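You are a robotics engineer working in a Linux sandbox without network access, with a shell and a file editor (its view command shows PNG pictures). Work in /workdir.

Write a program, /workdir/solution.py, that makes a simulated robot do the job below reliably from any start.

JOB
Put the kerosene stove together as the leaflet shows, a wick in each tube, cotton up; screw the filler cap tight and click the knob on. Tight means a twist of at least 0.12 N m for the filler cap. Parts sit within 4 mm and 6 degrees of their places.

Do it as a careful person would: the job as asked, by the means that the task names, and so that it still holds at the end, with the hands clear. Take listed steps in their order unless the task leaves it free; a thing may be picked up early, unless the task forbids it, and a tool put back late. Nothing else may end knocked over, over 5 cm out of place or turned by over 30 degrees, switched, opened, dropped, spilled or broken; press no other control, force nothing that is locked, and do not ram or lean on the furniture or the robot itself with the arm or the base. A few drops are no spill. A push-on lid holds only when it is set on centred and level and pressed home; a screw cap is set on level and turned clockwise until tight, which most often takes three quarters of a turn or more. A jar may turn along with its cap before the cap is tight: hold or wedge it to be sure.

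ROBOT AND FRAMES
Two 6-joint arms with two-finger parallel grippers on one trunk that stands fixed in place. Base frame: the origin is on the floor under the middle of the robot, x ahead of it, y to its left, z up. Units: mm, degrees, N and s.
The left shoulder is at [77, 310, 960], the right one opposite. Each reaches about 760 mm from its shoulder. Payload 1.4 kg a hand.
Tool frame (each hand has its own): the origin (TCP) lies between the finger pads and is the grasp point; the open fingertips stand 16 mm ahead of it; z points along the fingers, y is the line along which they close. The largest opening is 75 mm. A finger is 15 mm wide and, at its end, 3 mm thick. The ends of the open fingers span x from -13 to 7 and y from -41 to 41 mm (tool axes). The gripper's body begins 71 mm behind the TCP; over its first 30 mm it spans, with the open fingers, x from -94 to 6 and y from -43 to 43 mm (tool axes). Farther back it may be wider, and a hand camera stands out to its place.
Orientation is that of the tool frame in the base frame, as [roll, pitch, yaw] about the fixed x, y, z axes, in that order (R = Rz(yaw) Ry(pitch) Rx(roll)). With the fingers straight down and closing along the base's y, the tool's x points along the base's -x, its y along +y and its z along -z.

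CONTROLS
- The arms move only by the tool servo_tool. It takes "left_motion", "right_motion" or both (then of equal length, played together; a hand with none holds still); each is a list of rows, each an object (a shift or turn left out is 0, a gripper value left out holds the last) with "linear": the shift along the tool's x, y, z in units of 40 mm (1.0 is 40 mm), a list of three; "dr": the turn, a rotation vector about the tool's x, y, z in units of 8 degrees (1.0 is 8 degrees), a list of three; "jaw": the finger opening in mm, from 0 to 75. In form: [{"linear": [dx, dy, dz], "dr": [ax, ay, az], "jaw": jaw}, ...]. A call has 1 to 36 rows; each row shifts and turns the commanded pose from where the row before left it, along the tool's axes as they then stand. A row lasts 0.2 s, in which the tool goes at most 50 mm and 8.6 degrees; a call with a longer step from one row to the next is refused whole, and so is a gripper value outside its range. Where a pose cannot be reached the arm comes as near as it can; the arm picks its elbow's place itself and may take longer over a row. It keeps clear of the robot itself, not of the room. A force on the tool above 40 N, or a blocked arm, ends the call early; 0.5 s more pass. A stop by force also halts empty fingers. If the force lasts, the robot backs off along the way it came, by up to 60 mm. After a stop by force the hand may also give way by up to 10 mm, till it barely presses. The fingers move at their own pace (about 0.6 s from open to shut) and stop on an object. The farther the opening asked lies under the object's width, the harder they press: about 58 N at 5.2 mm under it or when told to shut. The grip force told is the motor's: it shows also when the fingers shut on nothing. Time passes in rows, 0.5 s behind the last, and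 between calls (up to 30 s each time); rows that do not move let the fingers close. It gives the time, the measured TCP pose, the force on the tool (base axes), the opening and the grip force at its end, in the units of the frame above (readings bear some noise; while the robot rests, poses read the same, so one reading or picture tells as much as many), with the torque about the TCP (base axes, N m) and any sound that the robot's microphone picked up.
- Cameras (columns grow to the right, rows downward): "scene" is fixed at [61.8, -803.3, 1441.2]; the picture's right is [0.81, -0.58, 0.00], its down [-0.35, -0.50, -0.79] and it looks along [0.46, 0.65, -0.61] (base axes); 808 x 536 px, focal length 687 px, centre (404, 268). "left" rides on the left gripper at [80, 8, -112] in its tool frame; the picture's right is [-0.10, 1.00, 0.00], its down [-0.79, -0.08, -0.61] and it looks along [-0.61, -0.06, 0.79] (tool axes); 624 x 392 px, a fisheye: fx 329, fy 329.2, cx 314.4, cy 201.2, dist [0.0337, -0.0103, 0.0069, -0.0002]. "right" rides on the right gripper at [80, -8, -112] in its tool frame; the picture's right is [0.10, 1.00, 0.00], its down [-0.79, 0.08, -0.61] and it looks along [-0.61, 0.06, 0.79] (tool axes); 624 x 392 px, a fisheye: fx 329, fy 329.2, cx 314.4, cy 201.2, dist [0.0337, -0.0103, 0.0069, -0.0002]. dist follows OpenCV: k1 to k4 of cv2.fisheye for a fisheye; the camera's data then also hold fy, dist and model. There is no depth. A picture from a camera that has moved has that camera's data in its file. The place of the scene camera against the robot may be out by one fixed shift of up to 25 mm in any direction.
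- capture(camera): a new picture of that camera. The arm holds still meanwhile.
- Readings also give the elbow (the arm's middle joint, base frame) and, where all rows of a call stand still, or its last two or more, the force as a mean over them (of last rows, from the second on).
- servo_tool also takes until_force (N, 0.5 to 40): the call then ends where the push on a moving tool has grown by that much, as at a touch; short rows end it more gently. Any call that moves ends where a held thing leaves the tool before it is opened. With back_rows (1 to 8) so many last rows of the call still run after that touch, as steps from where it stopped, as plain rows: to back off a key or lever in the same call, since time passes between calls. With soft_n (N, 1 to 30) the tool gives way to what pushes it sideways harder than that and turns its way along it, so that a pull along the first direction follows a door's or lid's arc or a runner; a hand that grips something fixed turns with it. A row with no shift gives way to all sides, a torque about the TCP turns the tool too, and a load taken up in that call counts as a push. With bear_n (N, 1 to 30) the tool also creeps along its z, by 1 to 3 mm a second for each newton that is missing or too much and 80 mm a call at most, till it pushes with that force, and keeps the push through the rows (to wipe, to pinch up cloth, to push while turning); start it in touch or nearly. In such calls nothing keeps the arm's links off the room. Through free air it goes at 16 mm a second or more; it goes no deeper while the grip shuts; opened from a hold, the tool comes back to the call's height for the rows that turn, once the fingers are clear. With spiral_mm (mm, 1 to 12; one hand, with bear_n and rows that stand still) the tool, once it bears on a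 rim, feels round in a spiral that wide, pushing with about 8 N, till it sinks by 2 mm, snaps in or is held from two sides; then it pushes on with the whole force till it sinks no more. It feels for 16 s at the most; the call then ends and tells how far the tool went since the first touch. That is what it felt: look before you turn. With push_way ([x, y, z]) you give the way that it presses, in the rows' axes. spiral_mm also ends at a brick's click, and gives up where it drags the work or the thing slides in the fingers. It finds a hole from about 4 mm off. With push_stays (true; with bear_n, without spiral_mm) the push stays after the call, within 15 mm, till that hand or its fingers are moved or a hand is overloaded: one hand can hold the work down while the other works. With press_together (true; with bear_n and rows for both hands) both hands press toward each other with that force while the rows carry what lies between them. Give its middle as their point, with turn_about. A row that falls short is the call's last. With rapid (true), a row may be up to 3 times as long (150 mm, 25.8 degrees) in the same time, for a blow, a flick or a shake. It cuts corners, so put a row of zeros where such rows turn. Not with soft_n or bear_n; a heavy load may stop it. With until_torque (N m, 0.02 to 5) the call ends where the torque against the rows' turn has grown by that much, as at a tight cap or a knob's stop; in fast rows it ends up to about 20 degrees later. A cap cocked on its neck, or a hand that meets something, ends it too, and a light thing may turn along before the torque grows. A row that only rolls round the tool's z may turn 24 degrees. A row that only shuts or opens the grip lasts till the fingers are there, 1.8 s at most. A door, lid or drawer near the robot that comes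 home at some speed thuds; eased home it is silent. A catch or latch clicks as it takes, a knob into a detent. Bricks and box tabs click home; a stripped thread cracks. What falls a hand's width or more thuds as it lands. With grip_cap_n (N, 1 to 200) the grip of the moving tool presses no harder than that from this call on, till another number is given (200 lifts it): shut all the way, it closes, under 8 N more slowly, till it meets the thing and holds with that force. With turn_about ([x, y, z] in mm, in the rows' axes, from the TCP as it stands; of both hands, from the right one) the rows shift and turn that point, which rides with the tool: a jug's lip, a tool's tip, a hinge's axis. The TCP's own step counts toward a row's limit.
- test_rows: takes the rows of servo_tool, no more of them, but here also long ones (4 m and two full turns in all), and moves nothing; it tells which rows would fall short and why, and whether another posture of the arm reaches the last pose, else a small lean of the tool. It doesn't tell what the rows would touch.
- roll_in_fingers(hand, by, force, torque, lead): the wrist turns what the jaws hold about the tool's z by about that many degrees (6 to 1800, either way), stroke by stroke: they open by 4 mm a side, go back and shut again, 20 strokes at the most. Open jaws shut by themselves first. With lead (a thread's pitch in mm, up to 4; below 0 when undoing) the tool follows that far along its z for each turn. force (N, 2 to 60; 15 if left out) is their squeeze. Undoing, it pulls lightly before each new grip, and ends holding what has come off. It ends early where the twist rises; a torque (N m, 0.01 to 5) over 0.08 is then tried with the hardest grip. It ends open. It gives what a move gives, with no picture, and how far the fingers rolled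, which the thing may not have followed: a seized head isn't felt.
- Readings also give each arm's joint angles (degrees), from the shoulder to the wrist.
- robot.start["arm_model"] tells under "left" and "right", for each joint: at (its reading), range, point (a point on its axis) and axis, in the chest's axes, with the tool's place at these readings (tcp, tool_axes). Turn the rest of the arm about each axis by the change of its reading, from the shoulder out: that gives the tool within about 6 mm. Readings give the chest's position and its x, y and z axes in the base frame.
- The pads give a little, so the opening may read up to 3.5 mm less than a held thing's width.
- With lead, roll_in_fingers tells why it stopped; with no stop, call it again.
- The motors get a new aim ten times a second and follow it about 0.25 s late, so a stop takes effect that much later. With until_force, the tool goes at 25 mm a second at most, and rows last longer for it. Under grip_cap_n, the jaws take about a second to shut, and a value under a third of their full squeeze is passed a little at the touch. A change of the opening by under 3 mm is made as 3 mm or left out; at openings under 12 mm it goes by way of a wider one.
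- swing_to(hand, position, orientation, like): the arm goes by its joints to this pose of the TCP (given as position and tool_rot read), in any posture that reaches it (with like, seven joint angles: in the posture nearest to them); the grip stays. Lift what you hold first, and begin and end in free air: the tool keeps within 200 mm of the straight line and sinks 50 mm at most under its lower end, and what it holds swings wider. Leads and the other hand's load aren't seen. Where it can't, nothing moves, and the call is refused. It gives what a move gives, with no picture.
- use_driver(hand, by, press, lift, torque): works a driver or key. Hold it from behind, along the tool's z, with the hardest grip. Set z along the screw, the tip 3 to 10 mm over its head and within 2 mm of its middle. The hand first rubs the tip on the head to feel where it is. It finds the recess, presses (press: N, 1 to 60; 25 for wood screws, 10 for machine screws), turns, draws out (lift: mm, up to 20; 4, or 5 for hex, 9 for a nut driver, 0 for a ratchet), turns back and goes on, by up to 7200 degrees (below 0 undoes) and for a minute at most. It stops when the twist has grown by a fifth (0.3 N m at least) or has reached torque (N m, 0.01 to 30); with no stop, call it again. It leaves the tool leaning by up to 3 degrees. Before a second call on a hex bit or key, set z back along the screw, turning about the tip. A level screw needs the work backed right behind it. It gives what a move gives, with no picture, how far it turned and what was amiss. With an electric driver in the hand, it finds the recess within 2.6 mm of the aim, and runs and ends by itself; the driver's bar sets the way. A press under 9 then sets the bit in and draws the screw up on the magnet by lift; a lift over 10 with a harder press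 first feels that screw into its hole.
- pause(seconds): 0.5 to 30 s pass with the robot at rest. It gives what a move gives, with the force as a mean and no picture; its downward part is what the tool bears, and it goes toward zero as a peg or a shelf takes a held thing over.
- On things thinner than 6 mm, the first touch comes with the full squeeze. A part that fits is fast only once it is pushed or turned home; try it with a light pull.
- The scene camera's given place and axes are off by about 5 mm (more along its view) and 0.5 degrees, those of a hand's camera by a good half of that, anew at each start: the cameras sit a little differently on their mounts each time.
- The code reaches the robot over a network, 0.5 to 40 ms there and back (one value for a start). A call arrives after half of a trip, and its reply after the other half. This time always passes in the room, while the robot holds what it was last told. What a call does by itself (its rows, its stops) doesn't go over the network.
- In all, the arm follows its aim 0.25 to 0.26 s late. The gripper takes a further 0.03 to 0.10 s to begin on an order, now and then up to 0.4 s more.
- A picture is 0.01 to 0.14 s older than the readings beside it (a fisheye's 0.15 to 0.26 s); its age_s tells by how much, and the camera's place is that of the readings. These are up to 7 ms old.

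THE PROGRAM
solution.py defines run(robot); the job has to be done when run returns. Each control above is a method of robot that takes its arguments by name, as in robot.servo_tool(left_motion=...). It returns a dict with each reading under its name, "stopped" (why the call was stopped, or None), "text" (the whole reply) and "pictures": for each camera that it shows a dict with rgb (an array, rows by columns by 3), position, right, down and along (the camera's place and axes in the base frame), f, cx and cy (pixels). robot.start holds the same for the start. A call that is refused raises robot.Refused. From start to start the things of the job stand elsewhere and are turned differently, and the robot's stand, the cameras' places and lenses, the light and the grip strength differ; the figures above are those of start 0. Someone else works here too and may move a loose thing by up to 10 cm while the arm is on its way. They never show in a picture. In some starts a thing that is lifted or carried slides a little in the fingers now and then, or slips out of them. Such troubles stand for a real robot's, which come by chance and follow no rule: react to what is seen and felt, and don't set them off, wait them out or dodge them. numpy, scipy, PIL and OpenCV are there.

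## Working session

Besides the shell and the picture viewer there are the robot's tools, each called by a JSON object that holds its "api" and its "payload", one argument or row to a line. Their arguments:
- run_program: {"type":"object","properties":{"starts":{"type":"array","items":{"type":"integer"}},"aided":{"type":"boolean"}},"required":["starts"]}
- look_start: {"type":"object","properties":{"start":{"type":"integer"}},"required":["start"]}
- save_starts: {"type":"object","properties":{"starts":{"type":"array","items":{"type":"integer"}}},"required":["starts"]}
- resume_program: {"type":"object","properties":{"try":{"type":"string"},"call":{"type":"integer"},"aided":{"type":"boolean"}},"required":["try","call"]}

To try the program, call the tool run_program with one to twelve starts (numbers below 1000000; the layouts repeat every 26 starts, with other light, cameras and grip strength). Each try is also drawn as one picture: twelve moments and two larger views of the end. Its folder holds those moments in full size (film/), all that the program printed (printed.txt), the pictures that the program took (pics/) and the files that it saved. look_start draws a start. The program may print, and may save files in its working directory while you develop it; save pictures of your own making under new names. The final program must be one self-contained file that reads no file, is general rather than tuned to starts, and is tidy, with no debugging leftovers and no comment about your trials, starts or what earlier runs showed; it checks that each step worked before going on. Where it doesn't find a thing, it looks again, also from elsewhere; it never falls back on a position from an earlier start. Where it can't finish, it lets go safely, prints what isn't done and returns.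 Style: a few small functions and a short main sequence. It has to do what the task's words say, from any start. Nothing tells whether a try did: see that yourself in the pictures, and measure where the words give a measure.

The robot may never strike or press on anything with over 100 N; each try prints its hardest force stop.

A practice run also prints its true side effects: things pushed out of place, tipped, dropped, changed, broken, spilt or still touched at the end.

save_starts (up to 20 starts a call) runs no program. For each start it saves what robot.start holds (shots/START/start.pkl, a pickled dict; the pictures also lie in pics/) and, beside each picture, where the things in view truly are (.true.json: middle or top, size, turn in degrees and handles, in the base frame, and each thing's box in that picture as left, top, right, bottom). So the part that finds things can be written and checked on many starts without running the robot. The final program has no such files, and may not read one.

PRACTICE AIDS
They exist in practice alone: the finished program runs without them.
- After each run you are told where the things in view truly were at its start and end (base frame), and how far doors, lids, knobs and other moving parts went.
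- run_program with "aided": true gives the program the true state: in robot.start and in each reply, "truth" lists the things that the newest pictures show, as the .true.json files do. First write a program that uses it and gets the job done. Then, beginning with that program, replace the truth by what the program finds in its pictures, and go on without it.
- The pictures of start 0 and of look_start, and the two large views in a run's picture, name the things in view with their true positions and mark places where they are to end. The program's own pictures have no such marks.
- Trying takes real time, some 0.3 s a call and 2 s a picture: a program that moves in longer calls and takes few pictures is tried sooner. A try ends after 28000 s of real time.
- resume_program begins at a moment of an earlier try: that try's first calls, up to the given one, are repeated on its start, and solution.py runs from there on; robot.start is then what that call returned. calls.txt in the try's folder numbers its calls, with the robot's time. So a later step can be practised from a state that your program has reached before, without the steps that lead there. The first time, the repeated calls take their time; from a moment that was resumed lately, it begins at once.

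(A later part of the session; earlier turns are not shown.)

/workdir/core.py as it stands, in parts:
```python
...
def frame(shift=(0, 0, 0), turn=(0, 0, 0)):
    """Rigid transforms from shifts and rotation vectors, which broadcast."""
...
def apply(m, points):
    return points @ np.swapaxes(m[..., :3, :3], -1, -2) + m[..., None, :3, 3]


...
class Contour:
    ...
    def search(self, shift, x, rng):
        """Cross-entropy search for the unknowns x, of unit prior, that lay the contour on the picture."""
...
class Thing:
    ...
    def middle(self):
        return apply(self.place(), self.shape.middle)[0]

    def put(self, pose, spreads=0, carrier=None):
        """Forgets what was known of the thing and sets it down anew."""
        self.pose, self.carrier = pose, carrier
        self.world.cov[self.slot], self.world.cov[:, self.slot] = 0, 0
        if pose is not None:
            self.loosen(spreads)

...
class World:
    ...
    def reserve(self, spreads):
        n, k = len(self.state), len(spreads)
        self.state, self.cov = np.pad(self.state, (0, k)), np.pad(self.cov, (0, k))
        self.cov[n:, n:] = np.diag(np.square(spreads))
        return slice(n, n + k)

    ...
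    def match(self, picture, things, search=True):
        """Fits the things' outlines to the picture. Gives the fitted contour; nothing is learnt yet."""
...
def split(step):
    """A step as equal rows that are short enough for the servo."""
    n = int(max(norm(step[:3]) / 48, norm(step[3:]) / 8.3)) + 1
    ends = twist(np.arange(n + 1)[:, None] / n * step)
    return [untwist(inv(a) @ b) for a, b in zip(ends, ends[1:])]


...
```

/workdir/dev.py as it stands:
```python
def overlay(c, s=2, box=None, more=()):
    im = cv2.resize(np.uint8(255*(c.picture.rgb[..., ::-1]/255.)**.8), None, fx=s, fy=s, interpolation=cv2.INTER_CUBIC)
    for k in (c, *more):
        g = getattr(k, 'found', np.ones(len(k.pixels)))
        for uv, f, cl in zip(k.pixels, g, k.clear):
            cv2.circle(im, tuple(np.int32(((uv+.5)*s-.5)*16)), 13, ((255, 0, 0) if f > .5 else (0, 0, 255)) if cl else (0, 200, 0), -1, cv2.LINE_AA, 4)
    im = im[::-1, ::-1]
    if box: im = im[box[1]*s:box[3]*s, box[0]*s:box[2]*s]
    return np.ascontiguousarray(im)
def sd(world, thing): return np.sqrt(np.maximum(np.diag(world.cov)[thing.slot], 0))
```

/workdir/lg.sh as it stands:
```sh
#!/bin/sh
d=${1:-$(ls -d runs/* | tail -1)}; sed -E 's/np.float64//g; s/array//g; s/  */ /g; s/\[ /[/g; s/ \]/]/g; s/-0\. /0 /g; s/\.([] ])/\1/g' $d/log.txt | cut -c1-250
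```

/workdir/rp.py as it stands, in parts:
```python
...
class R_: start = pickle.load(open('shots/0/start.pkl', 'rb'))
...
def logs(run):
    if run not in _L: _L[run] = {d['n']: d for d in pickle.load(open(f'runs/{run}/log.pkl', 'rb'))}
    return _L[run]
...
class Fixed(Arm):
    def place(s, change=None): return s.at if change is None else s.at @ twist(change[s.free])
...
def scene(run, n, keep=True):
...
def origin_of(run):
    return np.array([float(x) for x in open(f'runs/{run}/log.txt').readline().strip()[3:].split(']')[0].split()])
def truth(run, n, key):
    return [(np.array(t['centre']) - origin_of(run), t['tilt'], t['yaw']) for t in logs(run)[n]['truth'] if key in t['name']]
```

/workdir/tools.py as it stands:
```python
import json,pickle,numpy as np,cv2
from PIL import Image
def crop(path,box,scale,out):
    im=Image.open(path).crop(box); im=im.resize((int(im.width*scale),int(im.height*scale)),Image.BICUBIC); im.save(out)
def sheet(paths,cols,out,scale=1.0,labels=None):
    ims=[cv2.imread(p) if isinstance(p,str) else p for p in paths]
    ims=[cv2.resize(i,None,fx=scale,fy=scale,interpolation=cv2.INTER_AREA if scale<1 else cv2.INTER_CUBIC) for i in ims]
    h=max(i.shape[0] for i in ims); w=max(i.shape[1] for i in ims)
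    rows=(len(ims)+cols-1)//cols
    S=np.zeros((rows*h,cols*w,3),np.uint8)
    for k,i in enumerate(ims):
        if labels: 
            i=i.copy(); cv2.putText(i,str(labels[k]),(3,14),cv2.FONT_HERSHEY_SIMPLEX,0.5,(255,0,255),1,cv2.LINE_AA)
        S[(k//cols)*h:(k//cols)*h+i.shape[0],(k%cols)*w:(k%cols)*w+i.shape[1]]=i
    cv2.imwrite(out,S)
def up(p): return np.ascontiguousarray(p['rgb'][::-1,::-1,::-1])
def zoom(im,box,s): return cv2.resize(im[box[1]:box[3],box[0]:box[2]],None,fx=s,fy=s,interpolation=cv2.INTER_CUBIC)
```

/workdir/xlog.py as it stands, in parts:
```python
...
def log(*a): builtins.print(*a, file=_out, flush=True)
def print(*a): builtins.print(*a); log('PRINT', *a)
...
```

```bash
cd /workdir && export OMP_NUM_THREADS=1 && python3 - <<'E'
import cv2, numpy as np
ims=[cv2.resize(cv2.imread(f'runs/039_start243/o{n:03d}.jpg'),None,fx=.55,fy=.55,interpolation=cv2.INTER_AREA) for n in (186,189,190,194,196,197)]
cv2.imwrite('v/a.png',np.vstack([np.hstack(ims[k:k+2]) for k in (0,2,4)]))
E
./lg.sh runs/039_start243 | sed -n '297,335p' | cut -c1-170; cat fake.py
```

```text
 p202 c625 l inner sleeve 0.59 0.59* 0.48 d [-0.2 0 -0.8 -0.1 0 -0] at [-74.5 172.7 30.7] true[-0.5 -2.7 -0.7] t90/90
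 p203 c630 l inner sleeve 0.71 0.71* 0.72 d [-0.4 -0.9 -0.4 -0.7 0.2 -0] at [-71.2 171.2 74.2] true[-0.8 -3.2 -1.2] t91/90
< pick 65.7s width 58.2 force 56.2
> set_down c630 inner sleeve left
 p204 c633 l inner sleeve 0.84 0.84* 0.84 d [-0.1 0 -0.5 0 0 0] at [-96.9 184.5 87.2] true[-0.1 -0.5 -3.2] t1/1
 p205 c639 l inner sleeve 0.73 0.73* 0.73 d [0 0 -0.2 0 0 0] at [-100 184.8 62.2] true[0 -0.8 -3.2] t0/0
> plan c643 inner sleeve
< plan 7.1s right pick(yaw 50 lean 30) place(yaw 20 lean 30) pad [0 0 76] w 58.0+16 final True [0.8 -0.2 75.5]
> pick c643 inner sleeve right
 p206 c646 r inner sleeve 0.63 0.63* 0.63 d [-1.1 -0.1 0 0 0 0] at [-100.7 183.5 44] true[-1.3 -0.5 0] t0/0
 p207 c650 r inner sleeve 0.65 0.65* 0.65 d [-0.5 0 0.4 0 0 0] at [-101 183 44.4] true[-1 0 -0.4] t0/0
 p208 c652 r inner sleeve 0.62 0.62* 0.63 d [-0.1 0 0.1 0 0 0] at [-101.1 182.8 44.5] true[-0.9 0.2 -0.5] t0/0
 p209 c655 r inner sleeve 0.61 0.61* 0.61 d [1.1 -0.2 1.4 -0.1 0 -0] at [-101.3 182.5 81.1] true[-0.7 0.5 -0.1] t0/0
< pick 47.5s width 58.2 force 56.0
> insert c655 inner sleeve right
 p211 c660 lr inner sleeve 0.83 0.84 0.83* 0.84* 0.83 0.85 d [-0.5 0.1 0.3 0.1 0.1 0] at [3.2 -0.3 193.6] true[-0.7 0.5 -0.6] t1/0
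 p213 c667 lr inner sleeve 0.89 0.82 0.87* 0.82* 0.84 0.82 d [-0.1 0.1 0 0.1 0.1 0] at [0.1 1.1 176.9] true[-0.5 0.4 0.1] t0/0
 p215 c671 lr inner sleeve 0.82 0.79 0.82* 0.79* 0.79 0.80 d [0.1 0 -0.1 0 0 0] at [0.4 -0.1 152.2] true[0 -0.2 -0.2] t0/0
 p217 c674 lr inner sleeve 0.80 0.77 0.79* 0.77* 0.79 0.78 d [-0.1 0 0 0 0 0] at [1.3 0.2 119.6] true[0.1 0.7 -0.6] t0/0
< insert 100.8s eyes 2 (yaw 0 lean 30) at [1 0.3 0.1 -0.1 -0.1 -0] sag [-2.6 0.5 -1.2 -0.1 0.6 -0.2]
> seated c677 inner sleeve
 p219 c679 lr inner sleeve 0.80 0.80 0.79* 0.80* 0.83 0.81 d [-0.3 2.4 -0.3 0 0.1 0] at [0.2 2.3 119.2] true[0.3 0.6 -0.2] t0/0
< seated 6.0s True [-0.3 2.4 -0.3 0 0.1 0]
> plan c680 flame spreader
< plan 1.0s right pick(yaw -0 lean 25) place(yaw 20 lean 25) pad [-1.3 0 28.7] w 12.6+16 final True [0.2 2.4 155.2]
> pick c680 flame spreader right
 p220 c682 r flame spreader 0.85 0.85* 0.85 d [0.4 0 0.1 0 0 -0] at [-113.6 -166.2 14.1] true[-1.4 1.2 -0.1] t0/0
 p221 c686 r flame spreader 0.82 0.82* 0.82 d [-0.1 0 0.1 0 0 0] at [-113.7 -166.2 14.2] true[-1.3 1.2 -0.2] t0/0
 p222 c689 r flame spreader 0.77 0.77* 0.76 d [-0.1 0 0.1 0 0 0] at [-113.8 -166.2 14.3] true[-1.2 1.2 -0.3] t0/0
 p223 c693 r inner sleeve 0.90 0.90* d [-0.1 0 0.1 0 0 0] at [0.1 2.1 119.3] true[0.4 0.6 -0.3] t0/0
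 p223 c693 r flame spreader 0.69 0.69* 0.65 d [0.1 0.1 0.2 0 -0.4 0] at [-115.8 -166.1 53.7] true[-1.2 1.1 -0.7] t0/0
< pick 38.5s width 12.4 force 55.7
> insert c693 flame spreader right
 p225 c698 lr inner sleeve 0.78 0.58 0.78* 0.58* d [0 0 0 0 0 0] at [-0.1 1.9 119.3] true[0.4 0.6 -0.3] t0/0
 p225 c698 lr flame spreader 0.55 0.71 0.55* 0.71* 0.55 0.71 d [-0.4 0 0.2 0.1 0.1 -0] at [0.2 2.5 198.3] true[0.1 -0.1 -0.3] t1/0
 p227 c705 lr inner sleeve 0.72 0.45 0.72* 0.45* d [0.1 0 0 0 -0.1 0] at [-0.2 2.2 119.3] true[0.4 0.6 -0.3] t0/0
 p227 c705 lr flame spreader 0.55 0.76 0.55* 0.75* 0.56 0.73 d [0 0 -0.1 0 0.1 0] at [-0.7 2.4 179.6] true[0 0.3 -0.6] t1/0
 p229 c708 lr inner sleeve 0.74 0.71 0.74* 0.71* d [0 0 0 0 0 0] at [0 2.3 119.4] true[0.4 0.6 -0.4] t0/0
 p229 c708 lr flame spreader 0.55 0.75 0.55* 0.75* 0.55 0.75 d [0.2 0 0.5 0 1 0] at [2.2 3.6 169.8] true[-0.8 0.3 -0.8] t0/0
"""ideal offline robot without vision: checks planning on all layouts.  python3 fake.py 0 1 2 ..."""
import sys, pickle, json, time, os
import core
from core import *
np.set_printoptions(precision=1, suppress=True, linewidth=200)
class Fake:
    Refused = RuntimeError
    def __init__(s, n):
        s.start = pickle.load(open(f'shots/{n}/start.pkl', 'rb')); s.r = {k: v for k, v in s.start.items() if k != 'pictures'}; s.n = 0; s.want = 0
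        s.pose = {h: frame(s.r[h + '_position'], Rotation.from_euler('xyz', s.r[h + '_tool_rot'], degrees=True).as_rotvec(degrees=True)) for h in ('left', 'right')}
        s.truth = {}
        for c in ('scene', 'left', 'right'):
            for t in json.load(open(f'shots/{n}/pics/000_{c}.true.json'))['things']: s.truth[t['name'] + (str(t['centre'][1]) if 'wick' in t['name'] else '')] = t
    def servo_tool(s, **k):
        s.n += 1
        for h in ('left', 'right'):
            for row in k.get(h + '_motion', ()):
                s.pose[h] = s.pose[h] @ frame(np.multiply(row['linear'], 40), np.multiply(row['dr'], 8)); s.r[h + '_gripper_width'] = max(row['jaw'], s.want)
            s.r[h + '_position'] = s.pose[h][:3, 3]; s.r[h + '_tool_rot'] = Rotation.from_matrix(s.pose[h][:3, :3]).as_euler('xyz', degrees=True)
        return dict(s.r, stopped=None, text='snap')
core.Arm.glance = core.Arm.look = lambda a: None; core.World.see = lambda *a, **k: [1.]; core.patch = lambda *a: (1, 1)
core.Arm.bend = lambda a, j, *r, **k: 0 * j; core.FRICTION = 0
def lean_of(T): return f'({np.arctan2(-T[0,1],T[1,1])/RAD:.0f},{np.arctan2(-T[2,0],-T[2,2])/RAD:.0f})'
_plan = core.plan; _on = core.onlookers
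def plan_(world, part, *a):
    t = time.time(); r0 = _plan(world, part, *a)
    if not r0: return print(' none', end='')
    r = (r0[0], part.grip, *r0[1:]); world.arms[0].robot.want = part.width
    if VERB or not part.name.startswith('wick'): print(f' {part.name.split()[0]}:{r[0].side[0]}{lean_of(r[2] @ r[1])}{lean_of(r[3] @ r[1])}' + ('' if r[4] else '*' + str(r[3][:2, 3].round())) + 'E' * int(abs(r[1][2, 1]) > .7) + (f'[{time.time() - t:.0f}s]' if time.time() - t > 3 else '') + '~' * (part.play < 10), end='')
    return r0
def on_(*a):
    r = _on(*a)
    if len(r) < 2: print('!blind', end='')
    return r
core.plan = plan_; core.onlookers = on_; VERB = os.environ.get('V')
def setup(n):
    robot = Fake(n); T = robot.truth; wk = [t['centre'] for k, t in T.items() if 'wick' in k]
    sx = wk[0][0] + 160; sy = [y for y in range(-180, 21, 50) if all(abs((c[1] - y - 69) % 38) < 1 and 0 <= c[1] - y - 69 < 270 for c in wk)][0]; S = np.array([sx, sy, 752.])
    world = World(); world.stand.put(frame(-S)); world.stove.put(frame())
    world.arms = [Arm(robot, world, s) for s in ('left', 'right')]
    cap, knob, wicks, *rest = stove_parts(world)
    for wick, cup in zip(wicks, CUPS): wick.put(frame((*cup, 0)))
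    for part in (cap, knob, *rest):
        key = {'sleeve': part.name.split()[0]}.get(part.name.split()[-1], part.name.split()[-1]); t = [t for k, t in T.items() if key in k][0]
        if 5 < t['tilt'] < 45: part.put([p for p in resting(part.shape, (np.array(t['centre']) - S) * (1, 1, 0), frame()) if tilt_of(p) > 3][0])
        else: part.put(frame(np.array(t['centre']) - S, (t['yaw'] + 90 * (key == 'support')) * Z) @ spin(Y, t['tilt']) @ frame(-part.shape.middle))
    if os.environ.get('FLIP'): knob.put(frame(knob.middle()) @ spin(Z, 180) @ frame(-knob.middle()) @ knob.pose)
    for arm in sorted(world.arms, key=lambda arm: -abs(arm.reading[1, 3])): arm.travel(arm.pose_at((-20, -12, 2, 84, 0, 0)))
    return robot, world, [cap, knob, *wicks, *rest]
if __name__ == '__main__':
    only = os.environ.get('P')
    for n in sys.argv[1:]:
        t0 = time.time(); print(n, end=':'); robot, world, parts = setup(n)
        for part in parts:
            if only and not any(o in part.name for o in only.split(',')):
                if os.environ.get('STOP') and parts.index(part) > 1: break
                part.put(part.seat, 0, part.base); continue
            try:
                for _ in range(4):
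                    if part.carrier is not part.base: core.move(world, part)
                if part is parts[0]: a, ang = plan_strokes(world, part); g = part.grip; print(f' turn:{a.side[0]}{lean_of(part.place() @ g)}{ang}z{(g @ frame(PAD * Z))[2, 3]:.0f}', end=''); robot.r.update(left_wrist_torque=[0, 0, 1], right_wrist_torque=[0, 0, 1]); part.put(frame((*NECK, 84))); core.tighten(world, part)
                if part is parts[1]: world.clicked = True; robot.want = 0; core.press(world, part)
            except Trouble as e:
                print(f' ##{part.name}: {e}', end=''); part.put(part.seat, 0, part.base)
                for a in world.arms: a.load = None
        print(f' | {time.time() - t0:.0f}s {robot.n} calls', flush=True)
```

View /workdir/v/a.png

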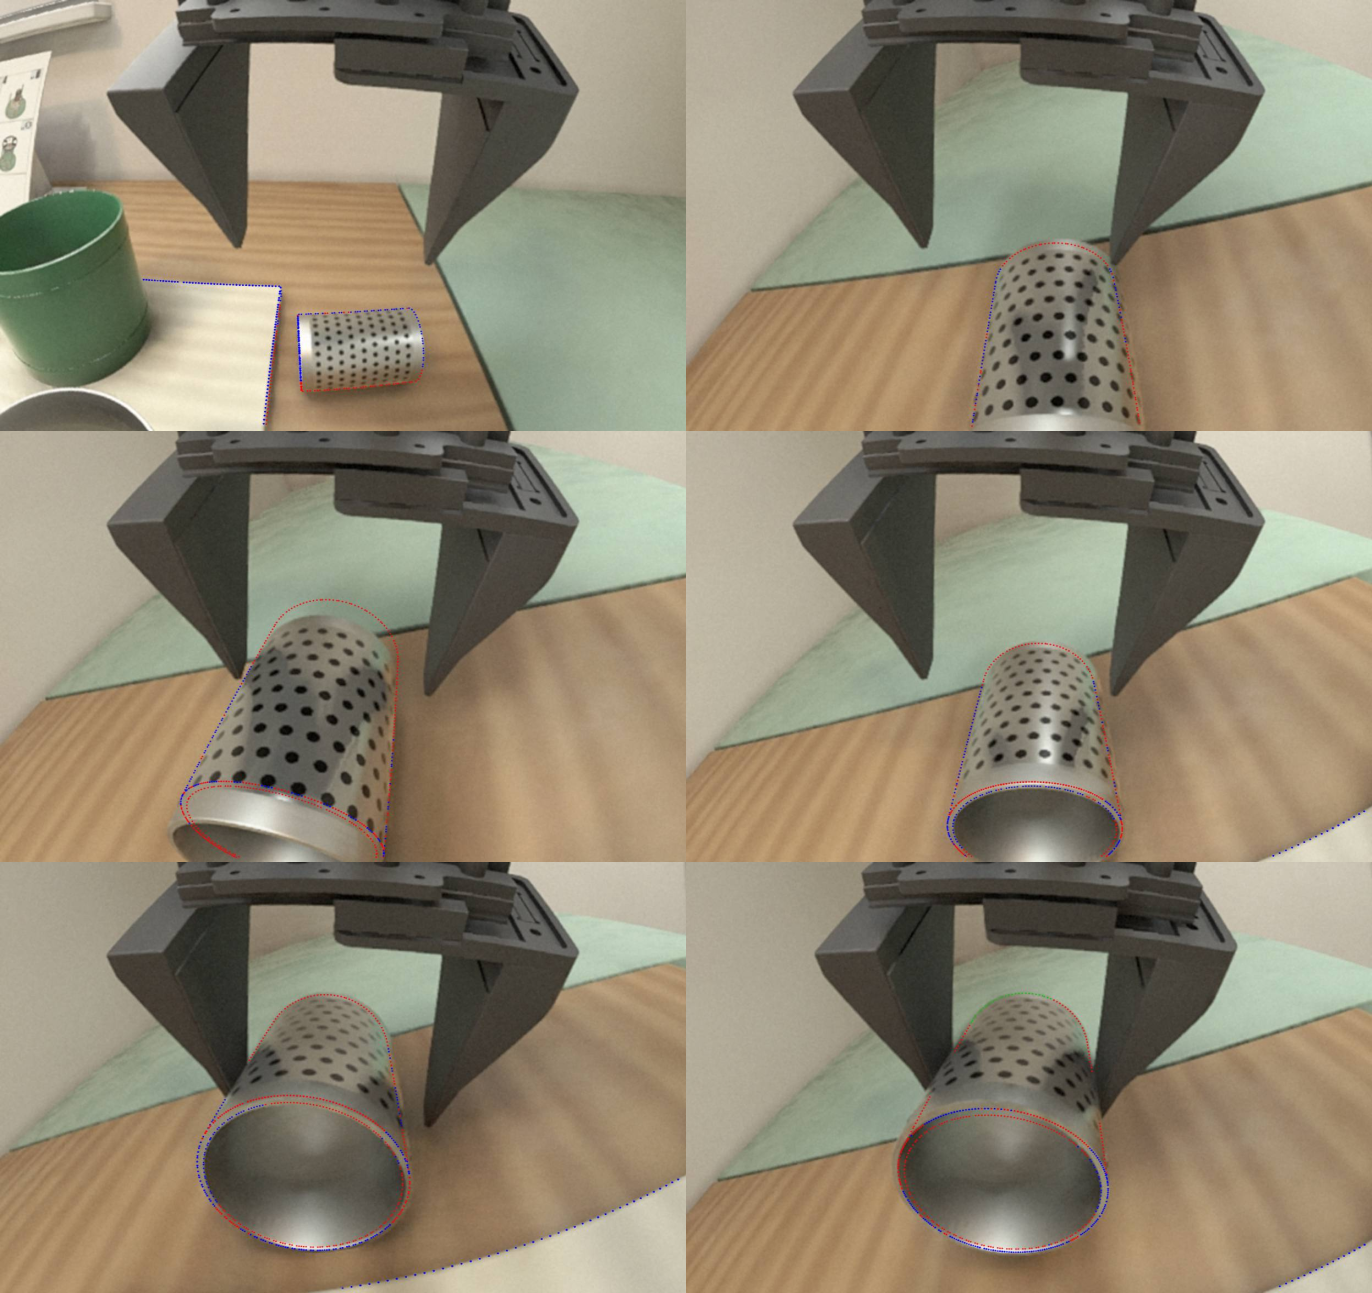

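```bash
cd /workdir && export OMP_NUM_THREADS=1 && ./lg.sh runs/039_start250 | grep -B3 PRINT | cut -c1-120; cat > t61.py <<'E'
"""would the onlooker's view of the worker's fingers improve the held part's pose?"""
from rp import *
import re
def pair(run,n,key):
    L=logs(run); pic,w,P=scene(run,n-1); d=L[n]
    obs=w.arms[0]; w.cov[obs.free,obs.free]*=.25
    b=Fixed(R_,w,d['h']); b.at=d['tool']; b.free=w.reserve((1.5,1.5,1.5,.3,.3,.3)); w.arms.append(b)
    b.camera.put(inv(d['tool'])@d['cam'],0,b); [l.put(None) for l in b.limbs]
    b.width=d['jaw']; b.fingers[0].pose,b.fingers[1].pose=frame(np.outer((.5,-.5),b.width*Y))
    p=P[key]; p.put(inv(d['tool'])@d['things'][p.name],0,b)
    c=w.match(pic,b.fingers)
    m=p.middle(); m2=apply(p.place(c.change),p.shape.middle)[0]
    t=min([t[0] for t in truth(run,n,{'filler':'cap','flame':'spreader','heat':'shield','pan':'support'}.get(key,key.split()[0]))],key=lambda t:norm(t-m))
    return c,t-m,m2-m
if __name__=='__main__':
    out=[]
    for run in sys.argv[1:]:
        first=set()
        ins=False
        for line in open(f'runs/{run}/log.txt'):
            if line.startswith('> '): ins=line.startswith('> insert'); k=0
            m=re.match(r'\s+p(\d+) c\d+ (lr|rl) (wick \d|\w+)',line)
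            if m and ins and not ('flame' in cur_name if (cur_name:=m.group(3))=='x' else False):
                k+=1
                if k!=2: continue
                key=m.group(3); n=int(m.group(1))
                try: c,e,d=pair(run,n,key)
                except Exception as x: continue
                print(run[-3:],n,key,'q %.2f n %d'%(c.quality,len(c.found)),'err',e.round(1),'fingers say',d.round(1)); out.append((*e,*d,c.quality))
    o=np.array(out); o=o[o[:,6]>.35]; print(len(o),'rms before',np.sqrt((o[:,:3]**2).mean(0)),'after',np.sqrt(((o[:,:3]-o[:,3:6])**2).mean(0)))
E
python3 t61.py 039_start246 039_start230 039_start242 2>&1 | tail -55
```

```text
 p170 c467 r inner sleeve 0.51 0.52* 0.52 d [-0.3 0.2 0.2 0 0 0] at [0.4 -416.6 44] true[-0.4 0.6 0] t0/0
 p171 c471 r inner sleeve 0.54 0.54* 0.53 d [0.2 -0.4 0.2 0 0 -0] at [0.5 -416.8 44.1] true[-0.5 0.8 -0.1] t0/0
 NOTE call 473 stopped in row 5 (right hand): the held thing left the tool; the commanded pose is now the measured one [
PRINT the right arm was stopped: stopped in row 5 (right hand): the held thing left the tool; the commanded pose is now 
246 37 filler q 0.52 n 48 err [-0.2  0.3 -4. ] fingers say [-0.8  0.2 -0.2]
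246 65 filler q 0.55 n 48 err [-0.9  1.  -3. ] fingers say [-0.7 -0.2 -1. ]
246 110 knob q 0.50 n 94 err [ 0.5 -0.2  0.4] fingers say [0.1 0.1 0.7]
246 126 wick 1 q 0.65 n 104 err [-0.2 -0.3  1.4] fingers say [ 1.2 -0.6  0.3]
246 138 wick 2 q 0.68 n 79 err [-4.3  0.2  0.5] fingers say [ 0.2  0.2 -0.2]
246 175 wick 2 q 0.65 n 69 err [-1.8  0.7  2. ] fingers say [-0.1 -0.  -0.1]
246 187 wick 3 q 0.69 n 55 err [-1.1 -0.6 -0.2] fingers say [ 1.4 -1.1 -0.6]
246 203 wick 4 q 0.68 n 71 err [-0.9  0.5  0.5] fingers say [-0.2 -0.1 -0.2]
246 217 wick 5 q 0.73 n 77 err [-0.5  0.4  0.1] fingers say [ 0.9 -0.8 -0.6]
246 231 wick 6 q 0.69 n 89 err [-0.9  0.5  0.7] fingers say [-0.3  0.6 -1.1]
246 243 wick 7 q 0.66 n 88 err [0.4 0.9 0.8] fingers say [ 0.6 -0.6 -0.7]
246 257 wick 8 q 0.68 n 51 err [-1.6  1.   0.7] fingers say [ 1.  -0.4 -0.3]
246 269 inner q 0.50 n 89 err [-1.3  0.7 -0. ] fingers say [-0.1  0.  -1.2]
246 281 flame q 0.62 n 79 err [-1.2 -0.1 -0.9] fingers say [-0.3  0.5 -1.1]
246 297 outer q 0.69 n 25 err [-1.1  0.4 -0.2] fingers say [ 1.1 -0.9 -0.1]
246 315 heat q 0.71 n 79 err [-0.8  1.6 -0.3] fingers say [ 0.7  1.4 -0.9]
246 345 pan q 0.49 n 71 err [-0.5  0.8 -0. ] fingers say [ 0.6 -0.7 -0.8]
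230 23 filler q 0.67 n 79 err [ 0.5  0.4 -0.4] fingers say [ 0.1  0.1 -0.5]
230 54 knob q 0.58 n 28 err [0.  2.  2.5] fingers say [-0.3  0.1 -0.7]
230 70 wick 1 q 0.69 n 104 err [ 0.4  0.9 -0.4] fingers say [ 0.8  0.4 -1.1]
230 88 wick 2 q 0.58 n 65 err [-0.4  0.7 -0. ] fingers say [1.1 0.2 0.7]
230 106 wick 3 q 0.62 n 85 err [-0.3  0.2  0.3] fingers say [ 0.9  0.8 -1.6]
230 118 wick 4 q 0.67 n 72 err [-1.  -2.2  0.4] fingers say [-0.4  0.1 -0.8]
230 130 wick 5 q 0.56 n 55 err [-0.5  1.  -0.1] fingers say [ 1.2  1.8 -0.6]
230 142 wick 6 q 0.66 n 58 err [ 1.  -0.4 -0.3] fingers say [ 0.7  0.1 -0.5]
230 156 wick 7 q 0.64 n 89 err [-0.7  0.  -0.8] fingers say [ 1.1  0.6 -0.7]
230 170 wick 8 q 0.58 n 116 err [-1.2  0.9  0.2] fingers say [ 1.4 -0.8 -0.2]
230 195 inner q 0.48 n 72 err [-1.   1.1  0. ] fingers say [ 0.4  0.6 -0.6]
230 207 flame q 0.66 n 87 err [-0.8  0.1 -0.7] fingers say [ 1.2  0.4 -0.8]
230 231 outer q 0.54 n 65 err [-2.2  1.2 -0.6] fingers say [0.3 0.2 0.8]
230 253 heat q 0.23 n 6 err [-1.   2.5 -0.3] fingers say [ 0.7  0.5 -0.6]
230 269 pan q 0.59 n 80 err [-1.2  0.1 -0.2] fingers say [ 1.5 -1.  -1. ]
242 24 filler q 0.66 n 75 err [-0.2  1.4 -0.1] fingers say [-0.3 -0.5 -1.2]
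242 57 knob q 0.50 n 83 err [0.6 0.5 2.2] fingers say [ 0.7 -0.1 -0.7]
242 71 wick 1 q 0.60 n 74 err [-0.9  0.1  1.3] fingers say [ 0.5  0.3 -0.3]
242 85 wick 2 q 0.63 n 74 err [-1.5  1.5 -0.3] fingers say [1.3 0.7 0.2]
242 103 wick 3 q 0.63 n 84 err [-1.4  0.6 -1.2] fingers say [ 0.2 -0.5 -0.4]
242 115 wick 4 q 0.70 n 81 err [ 0.6  1.2 -0.6] fingers say [-0.1 -0.1 -0.2]
242 127 wick 5 q 0.70 n 81 err [-0.2  0.8 -0.5] fingers say [ 0.2 -0.7 -0.8]
242 145 wick 6 q 0.62 n 71 err [-1.1  3.1  0.9] fingers say [ 0.5 -1.4 -1. ]
242 159 wick 7 q 0.75 n 95 err [-0.3  1.6  0.8] fingers say [ 1.2 -1.1 -0.8]
242 171 wick 8 q 0.70 n 94 err [-0.9  2.2  0.9] fingers say [ 0.7 -1.1 -1.1]
242 183 inner q 0.62 n 88 err [-1.6  0.9  0.1] fingers say [ 0.4  0.7 -0.4]
242 203 flame q 0.69 n 87 err [-1.2  0.4  0.3] fingers say [-0.   0.1  0.1]
242 221 outer q 0.72 n 161 err [-0.7  1.6  0.9] fingers say [ 1.1  1.3 -1.9]
242 237 heat q 0.58 n 40 err [-1.4  1.1  0.1] fingers say [ 0.9  2.  -0.3]
242 257 pan q 0.61 n 62 err [-0.9  0.8 -0.2] fingers say [ 1.1 -1.1 -0.6]
46 rms before [1.17 1.07 1.09] after [1.67 1.34 1.37]
```

```bash
cd /workdir && python3 - <<'E'
import glob,re
rows=[]
for f in sorted(glob.glob('runs/03[2-9]_*/log.txt')):
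    for l in open(f):
        m=re.search(r'p(\d+) c\d+ (left|right) stove ((?:\d\.\d\d ?)+)',l)
        if m:
            q=[float(x) for x in m.group(3).split()]
            if .18<max(q)<.37: print(f[5:17],m.group(1),'stove',q)
        m=re.search(r'p(\d+) c\d+ ([lr]) (wick \d|[a-z ]+?) ((?:\d\.\d\d\*? ?)+) d.*(true.*)',l)
        if m:
            q=[float(x.strip('*')) for x in m.group(4).split() if '*' in x]
            if q and .22<q[0]<=.35: print(f[5:17],m.group(1),m.group(3),m.group(4),re.sub(' +',' ',m.group(5)))
E
```

```text
032_start116 16 filler cap 0.26* 0.30 true[0.5 0.1 0.6] t31/29
032_start116 74 wick 1 0.30* 0.27 true[-0.7 2.9 0.1] t11/0
032_start122 203 flame spreader 0.27* 0.30 true[-1. 0.9 0. ] t0/0
032_start126 181 inner sleeve 0.32* 0.30 true[ 0.8 0.5 -0.7] t90/90
032_start126 182 inner sleeve 0.26* 0.13 true[ 0.8 0.5 -0.7] t90/90
032_start126 183 inner sleeve 0.29* 0.30 true[ 0.8 0.5 -0.7] t90/90
032_start126 184 inner sleeve 0.27 0.28* true[-0.7 0.8 -1.2] t90/90
032_start128 223 outer sleeve 0.33* 0.33 true[ 0.1 0.8 -0.5] t0/0
034_start131 165 wick 4 0.35* 0.32 true[6.8 0.5 0. ] t90/90
034_start131 168 wick 4 0.29* 0.28 true[6.9 1.4 0.1] t90/90
034_start136 62 wick 4 0.35* 0.36 true[ 1.2 2.6 -0.1] t90/90
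034_start136 109 wick 5 0.31* 0.36 true[-2.6 -1.9 8. ] t111/90
034_start136 116 wick 5 0.31* 0.38 true[-5.2 -6.1 7.9] t110/90
034_start140 124 wick 3 0.35* 0.29 true[-33.6 8.1 -0. ] t90/90
034_start140 129 wick 3 0.35* 0.33 true[-27.9 3.1 -0. ] t90/90
034_start140 130 wick 3 0.27* 0.38 true[-27.9 3.1 -0. ] t90/90
034_start140 131 wick 3 0.17 0.32* true[-27.9 3.1 -0. ] t90/90
034_start140 135 wick 3 0.30* 0.32 true[-24.6 -17.7 -0. ] t90/90
034_start140 136 wick 3 0.32* 0.33 true[-24.6 -17.7 -0. ] t90/90
034_start140 137 wick 3 0.34* 0.38 true[-26.6 -20.7 -0. ] t90/90
034_start140 141 wick 4 0.35* 0.27 true[-1.4 -2. 0. ] t10/0
035_start110 230 outer sleeve 0.35* 0.35 true[-0.6 1.6 -0.3] t0/0
035_start117 15 stove [0.32, 0.32]
035_start117 212 outer sleeve 0.28 0.32* true[0.6 0.1 1.1] t2/0
035_start118 25 outer sleeve 0.31* 0.43 true[3.8 0.7 0.7] t1/0
035_start118 27 outer sleeve 0.35* 0.39 true[-0.9 1.2 -0.7] t1/0
035_start118 210 outer sleeve 0.32* 0.31 true[-1.8 1.5 -0.1] t0/0
035_start123 93 wick 3 0.28* 0.26 true[0. 0. 0.1] t0/0
035_start125 13 stove [0.27, 0.27]
036_start119 46 stove [0.33, 0.32]
036_start119 198 outer sleeve 0.34* 0.34 true[ 0.1 0.8 -0.1] t0/0
036_start119 199 outer sleeve 0.31 0.35* true[ 3.5 -1.5 0.5] t0/0
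036_start121 217 outer sleeve 0.33* 0.33 true[-0.3 1.1 -0.4] t0/0
036_start139 193 inner sleeve 0.28* 0.17 true[-3.4 2.3 0.3] t90/90
036_start139 196 inner sleeve 0.30* 0.29 true[ 0.2 -1.8 2.7] t89/90
036_start139 197 inner sleeve 0.27* 0.30 true[ 1.2 -1.3 2.8] t89/90
036_start139 198 inner sleeve 0.28* 0.30 true[ 1.1 -1.4 2.9] t89/90
036_start139 201 inner sleeve 0.34* 0.38 true[ 1. 1.6 -0.9] t90/90
036_start139 229 outer sleeve 0.31* 0.32 true[-0.4 0.9 -0.4] t0/0
036_start155 163 inner sleeve 0.25* 0.27 true[-1.1 10.5 -1.9] t90/90
036_start155 164 inner sleeve 0.28* 0.30 true[6.1 6.9 6.2] t90/90
036_start155 165 inner sleeve 0.30* 0.29 true[6.1 7.4 7.1] t89/90
036_start166 178 inner sleeve 0.23 0.28* true[-1.6 2. 0.1] t1/1
038_start210 198 outer sleeve 0.32* 0.32 true[-0.2 0.9 -0. ] t0/0
038_start219 122 wick 6 0.31* 0.40 true[ 0.3 0.4 -0.4] t1/1
038_start228 180 inner sleeve 0.26* 0.46 true[-2.6 1.6 0.5] t0/0
038_start232 46 knob 0.33* 0.33 true[-0.4 1.4 0. ] t180/180
038_start232 54 stove [0.26, 0.28]
038_start232 179 inner sleeve 0.29* 0.16 true[-1.1 0.9 -0.7] t90/90
038_start232 181 inner sleeve 0.29* 0.30 true[-2.6 0.2 -2. ] t90/90
038_start232 245 outer sleeve 0.34* 0.34 true[-0. 1.4 -0.3] t0/0
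038_start232 246 outer sleeve 0.28* 0.29 true[-0. 1.5 -0.3] t0/0
038_start232 247 outer sleeve 0.34* 0.35 true[-0.2 1.2 1.7] t2/1
039_start230 137 wick 6 0.31 0.32* 0.34 true[-0.1 0.3 -0. ] t0/0
039_start230 151 wick 7 0.34 0.33* 0.25 true[-0.8 -0.8 0. ] t0/0
039_start230 181 inner sleeve 0.31 0.29* 0.22 true[-0.1 0.5 -0.7] t90/90
039_start230 182 inner sleeve 0.13 0.29* 0.29 true[-0.1 0.5 -0.7] t90/90
039_start230 183 inner sleeve 0.11 0.30* 0.26 true[-0.1 0.5 -0.7] t90/90
039_start230 184 inner sleeve 0.08 0.13 0.33* true[ 1.1 0.3 -0.4] t90/90
039_start230 188 inner sleeve 0.31* 0.34 0.37 true[ 4.4 0.4 -0.7] t90/90
039_start230 189 inner sleeve 0.30 0.31* 0.43 true[ 4.4 0.4 -0.7] t90/90
039_start230 190 inner sleeve 0.29* 0.39 0.39 true[ 4.4 0.4 -0.7] t90/90
039_start233 168 inner sleeve 0.33 0.32* 0.35 true[ 2.9 -6.9 -1.2] t90/90
039_start242 201 inner sleeve 0.32 0.32* true[-0.3 0.1 -0.2] t0/1
039_start242 217 outer sleeve 0.32 0.33* 0.33 true[2.5 1.1 0.9] t0/0
039_start243 189 inner sleeve 0.21 0.35* 0.30 true[-0.5 2.4 0.2] t90/90
039_start243 194 inner sleeve 0.34 0.34* 0.20 true[ 0.7 0.9 -0.8] t90/90
039_start243 195 inner sleeve 0.34 0.33* 0.33 true[ 0.7 0.9 -0.8] t90/90
039_start243 196 inner sleeve 0.24 0.33* 0.33 true[ 0.7 0.9 -0.8] t90/90
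039_start243 235 outer sleeve 0.33 0.34* 0.34 true[-0. 1. -0.5] t0/0
039_start243 236 outer sleeve 0.31 0.31* 0.31 true[ 0.1 0.9 -0.5] t0/0
```

```bash
cd /workdir && export OMP_NUM_THREADS=1 && python3 - <<'E'
import cv2, numpy as np
L=[('039_start230',n) for n in (181,182,183,184,188,190)]+[('039_start233',168),('038_start232',179),('036_start139',193)]
ims=[cv2.resize(cv2.imread(f'runs/{r}/o{n:03d}.jpg')[100:,250:1000],None,fx=.62,fy=.62,interpolation=cv2.INTER_AREA) for r,n in L]
cv2.imwrite('v/a.png',np.vstack([np.hstack(ims[k:k+3]) for k in (0,3,6)]))
E
./lg.sh runs/039_start230 | grep -A22 'p181' | cut -c1-150;  ./lg.sh runs/039_start233 | grep -B3 -A8 'p168' | cut -c1-150
```

```text
 p181 c598 right stove 0.00 0.00 0.00 [0 0 0 0 0 -0] [0.8 -2.1 0 0 0 -0.2]
 p181 c598 r inner sleeve 0.31 0.29* 0.22 d [0 0 0 0 0 0] at [8.1 -493.5 17.7] true[-0.1 0.5 -0.7] t90/90
 p182 c603 right stove 0.00 0.00 0.00 [0 0 0 0 0 -0] [0.8 -2.1 0 0 0 -0.2]
 p182 c603 r inner sleeve 0.13 0.29* 0.29 d [0 0 0 0 0 0] at [8.1 -493.5 17.7] true[-0.1 0.5 -0.7] t90/90
 p183 c605 right stove 0.00 0.00 0.00 [0 0 0 0 0 0] [0.8 -2.1 0 0 0 -0.2]
 p183 c605 r inner sleeve 0.11 0.30* 0.26 d [0 0 0 0 0 0] at [8.1 -493.5 17.7] true[-0.1 0.5 -0.7] t90/90
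 p184 c608 right stove 0.00 0.00 0.00 [0 0 0 0 0 -0] [0.8 -2.1 0 0 0 -0.2]
 p184 c608 r inner sleeve 0.08 0.13 0.33* d [0 0 0 0 0 0] at [8.9 -493.3 57.4] true[1.1 0.3 -0.4] t90/90
< pick 57.0s width 58.1 force 53.2
> set_down c608 inner sleeve right
 p185 c610 r inner sleeve 0.11 0.45* 0.45 d [-5.1 -0.8 6.9 -0.7 -0.5 0] at [-34.3 -329.8 72.1] true[0.3 -0.2 -1.1] t90/90
 p186 c615 r inner sleeve 0.48 0.48* 0.48 d [0 0 0 0 0 0] at [-33.7 -325.5 48.2] true[0.7 -0.5 -1.2] t91/90
 p187 c617 r inner sleeve 0.47 0.47* 0.47 d [0 0 0 0 0 0] at [-34.1 -326.8 49.5] true[0.1 -0.2 -1.5] t91/90
> plan c621 inner sleeve
< plan 0.6s right pick(yaw -92 lean -25) place(yaw -0 lean 65) pad [0 0 68] w 58.0+16 final True [0.8 -2.1 75.5]
> pick c621 inner sleeve right
 p188 c623 r inner sleeve 0.31* 0.34 0.37 d [0 0 0 0 0 0] at [-34.4 -327.4 29.7] true[4.4 0.4 -0.7] t90/90
 p189 c626 r inner sleeve 0.30 0.31* 0.43 d [0 0 0 0 0 0] at [-34.4 -327.4 29.7] true[4.4 0.4 -0.7] t90/90
 p190 c629 r inner sleeve 0.29* 0.39 0.39 d [0 0 0 0 0 0] at [-34.4 -327.4 29.7] true[4.4 0.4 -0.7] t90/90
 p191 c637 r inner sleeve 0.51 0.50* 0.45 d [-1.4 2.1 -0.7 1.5 1 -0.1] at [-32.2 -328.3 71.3] true[2.2 1.3 0.7] t90/91
< pick 44.8s width 58.1 force 52.3
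> insert c637 inner sleeve right
 p193 c642 lr inner sleeve 0.67 0.96 0.67* 0.95* 0.70 0.96 d [-0.5 0 -0.5 0 -0.2 -0] at [4.8 -4.7 189] true[-0.9 -0.2 -0] t2/1
 p195 c649 lr inner sleeve 0.75 0.98 0.77* 0.98* 0.75 0.98 d [-0.3 0 -0.1 0 0 -0] at [-0.5 -1.1 175.8] true[-0.8 -0.4 0.2] t1/0
 p165 c469 r inner sleeve 0.23 0.38* 0.37 d [1.1 -6.3 0 -2 -0.4 0] at [-77.4 -253.8 29.7] true[2.4 -6.2 -0.7] t90/90
 p166 c472 r inner sleeve 0.38 0.38* 0.38 d [-0.1 0.1 -0.2 0 0 0] at [-77.5 -254 29.8] true[2.5 -6 -0.8] t90/90
 p167 c475 r inner sleeve 0.37 0.37* 0.36 d [0.1 -0.1 0.2 0.1 0 0] at [-77.3 -253.8 29.7] true[2.3 -6.2 -0.7] t90/90
 p168 c478 r inner sleeve 0.33 0.32* 0.35 d [0 0 0 0 0 0] at [-77.9 -254.1 70.2] true[2.9 -6.9 -1.2] t90/90
< pick 36.8s width 58.2 force 50.2
> insert c478 inner sleeve right
 p170 c483 lr inner sleeve 0.46 0.74 0.44 0.74 0.82* 1.02* d [-1.8 0.1 -10 0.1 0.8 0] at [0.2 2.1 181.3] true[-0.4 0.3 -0.3] t1/1
 p172 c489 lr inner sleeve 0.72 1.02 0.72* 1.02* 0.71 1.02 d [-0.3 0.1 -0.2 0.1 0.4 -0] at [1.2 -0.6 175.5] true[0.2 0.4 -0.5] t1/0
 p174 c494 lr inner sleeve 0.80 0.97 0.80* 0.97* 0.78 0.96 d [-0.3 -0.1 -0.1 -0.1 0 0] at [0.2 -0.1 151.9] true[-0.1 0.3 0.1] t1/0
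 p176 c497 lr inner sleeve 0.62 0.99 0.62* 0.99* 0.70 0.98 d [-0.6 0 -0.2 0 0 -0] at [0.8 1.2 119.5] true[0.3 1.1 0.5] t1/1
 p178 c502 lr inner sleeve 0.60 0.98 0.60* 0.98* 0.68 0.97 d [0 -0.2 0.1 -0.1 0 0] at [0.5 0.5 119.9] true[0.4 1 0.1] t1/0
< insert 113.9s eyes 2 (yaw -0 lean 66) at [0.7 0.1 0.4 0.1 -0.1 0.2] sag [-1.3 0.8 -4.9 0 0.9 0.2]
```

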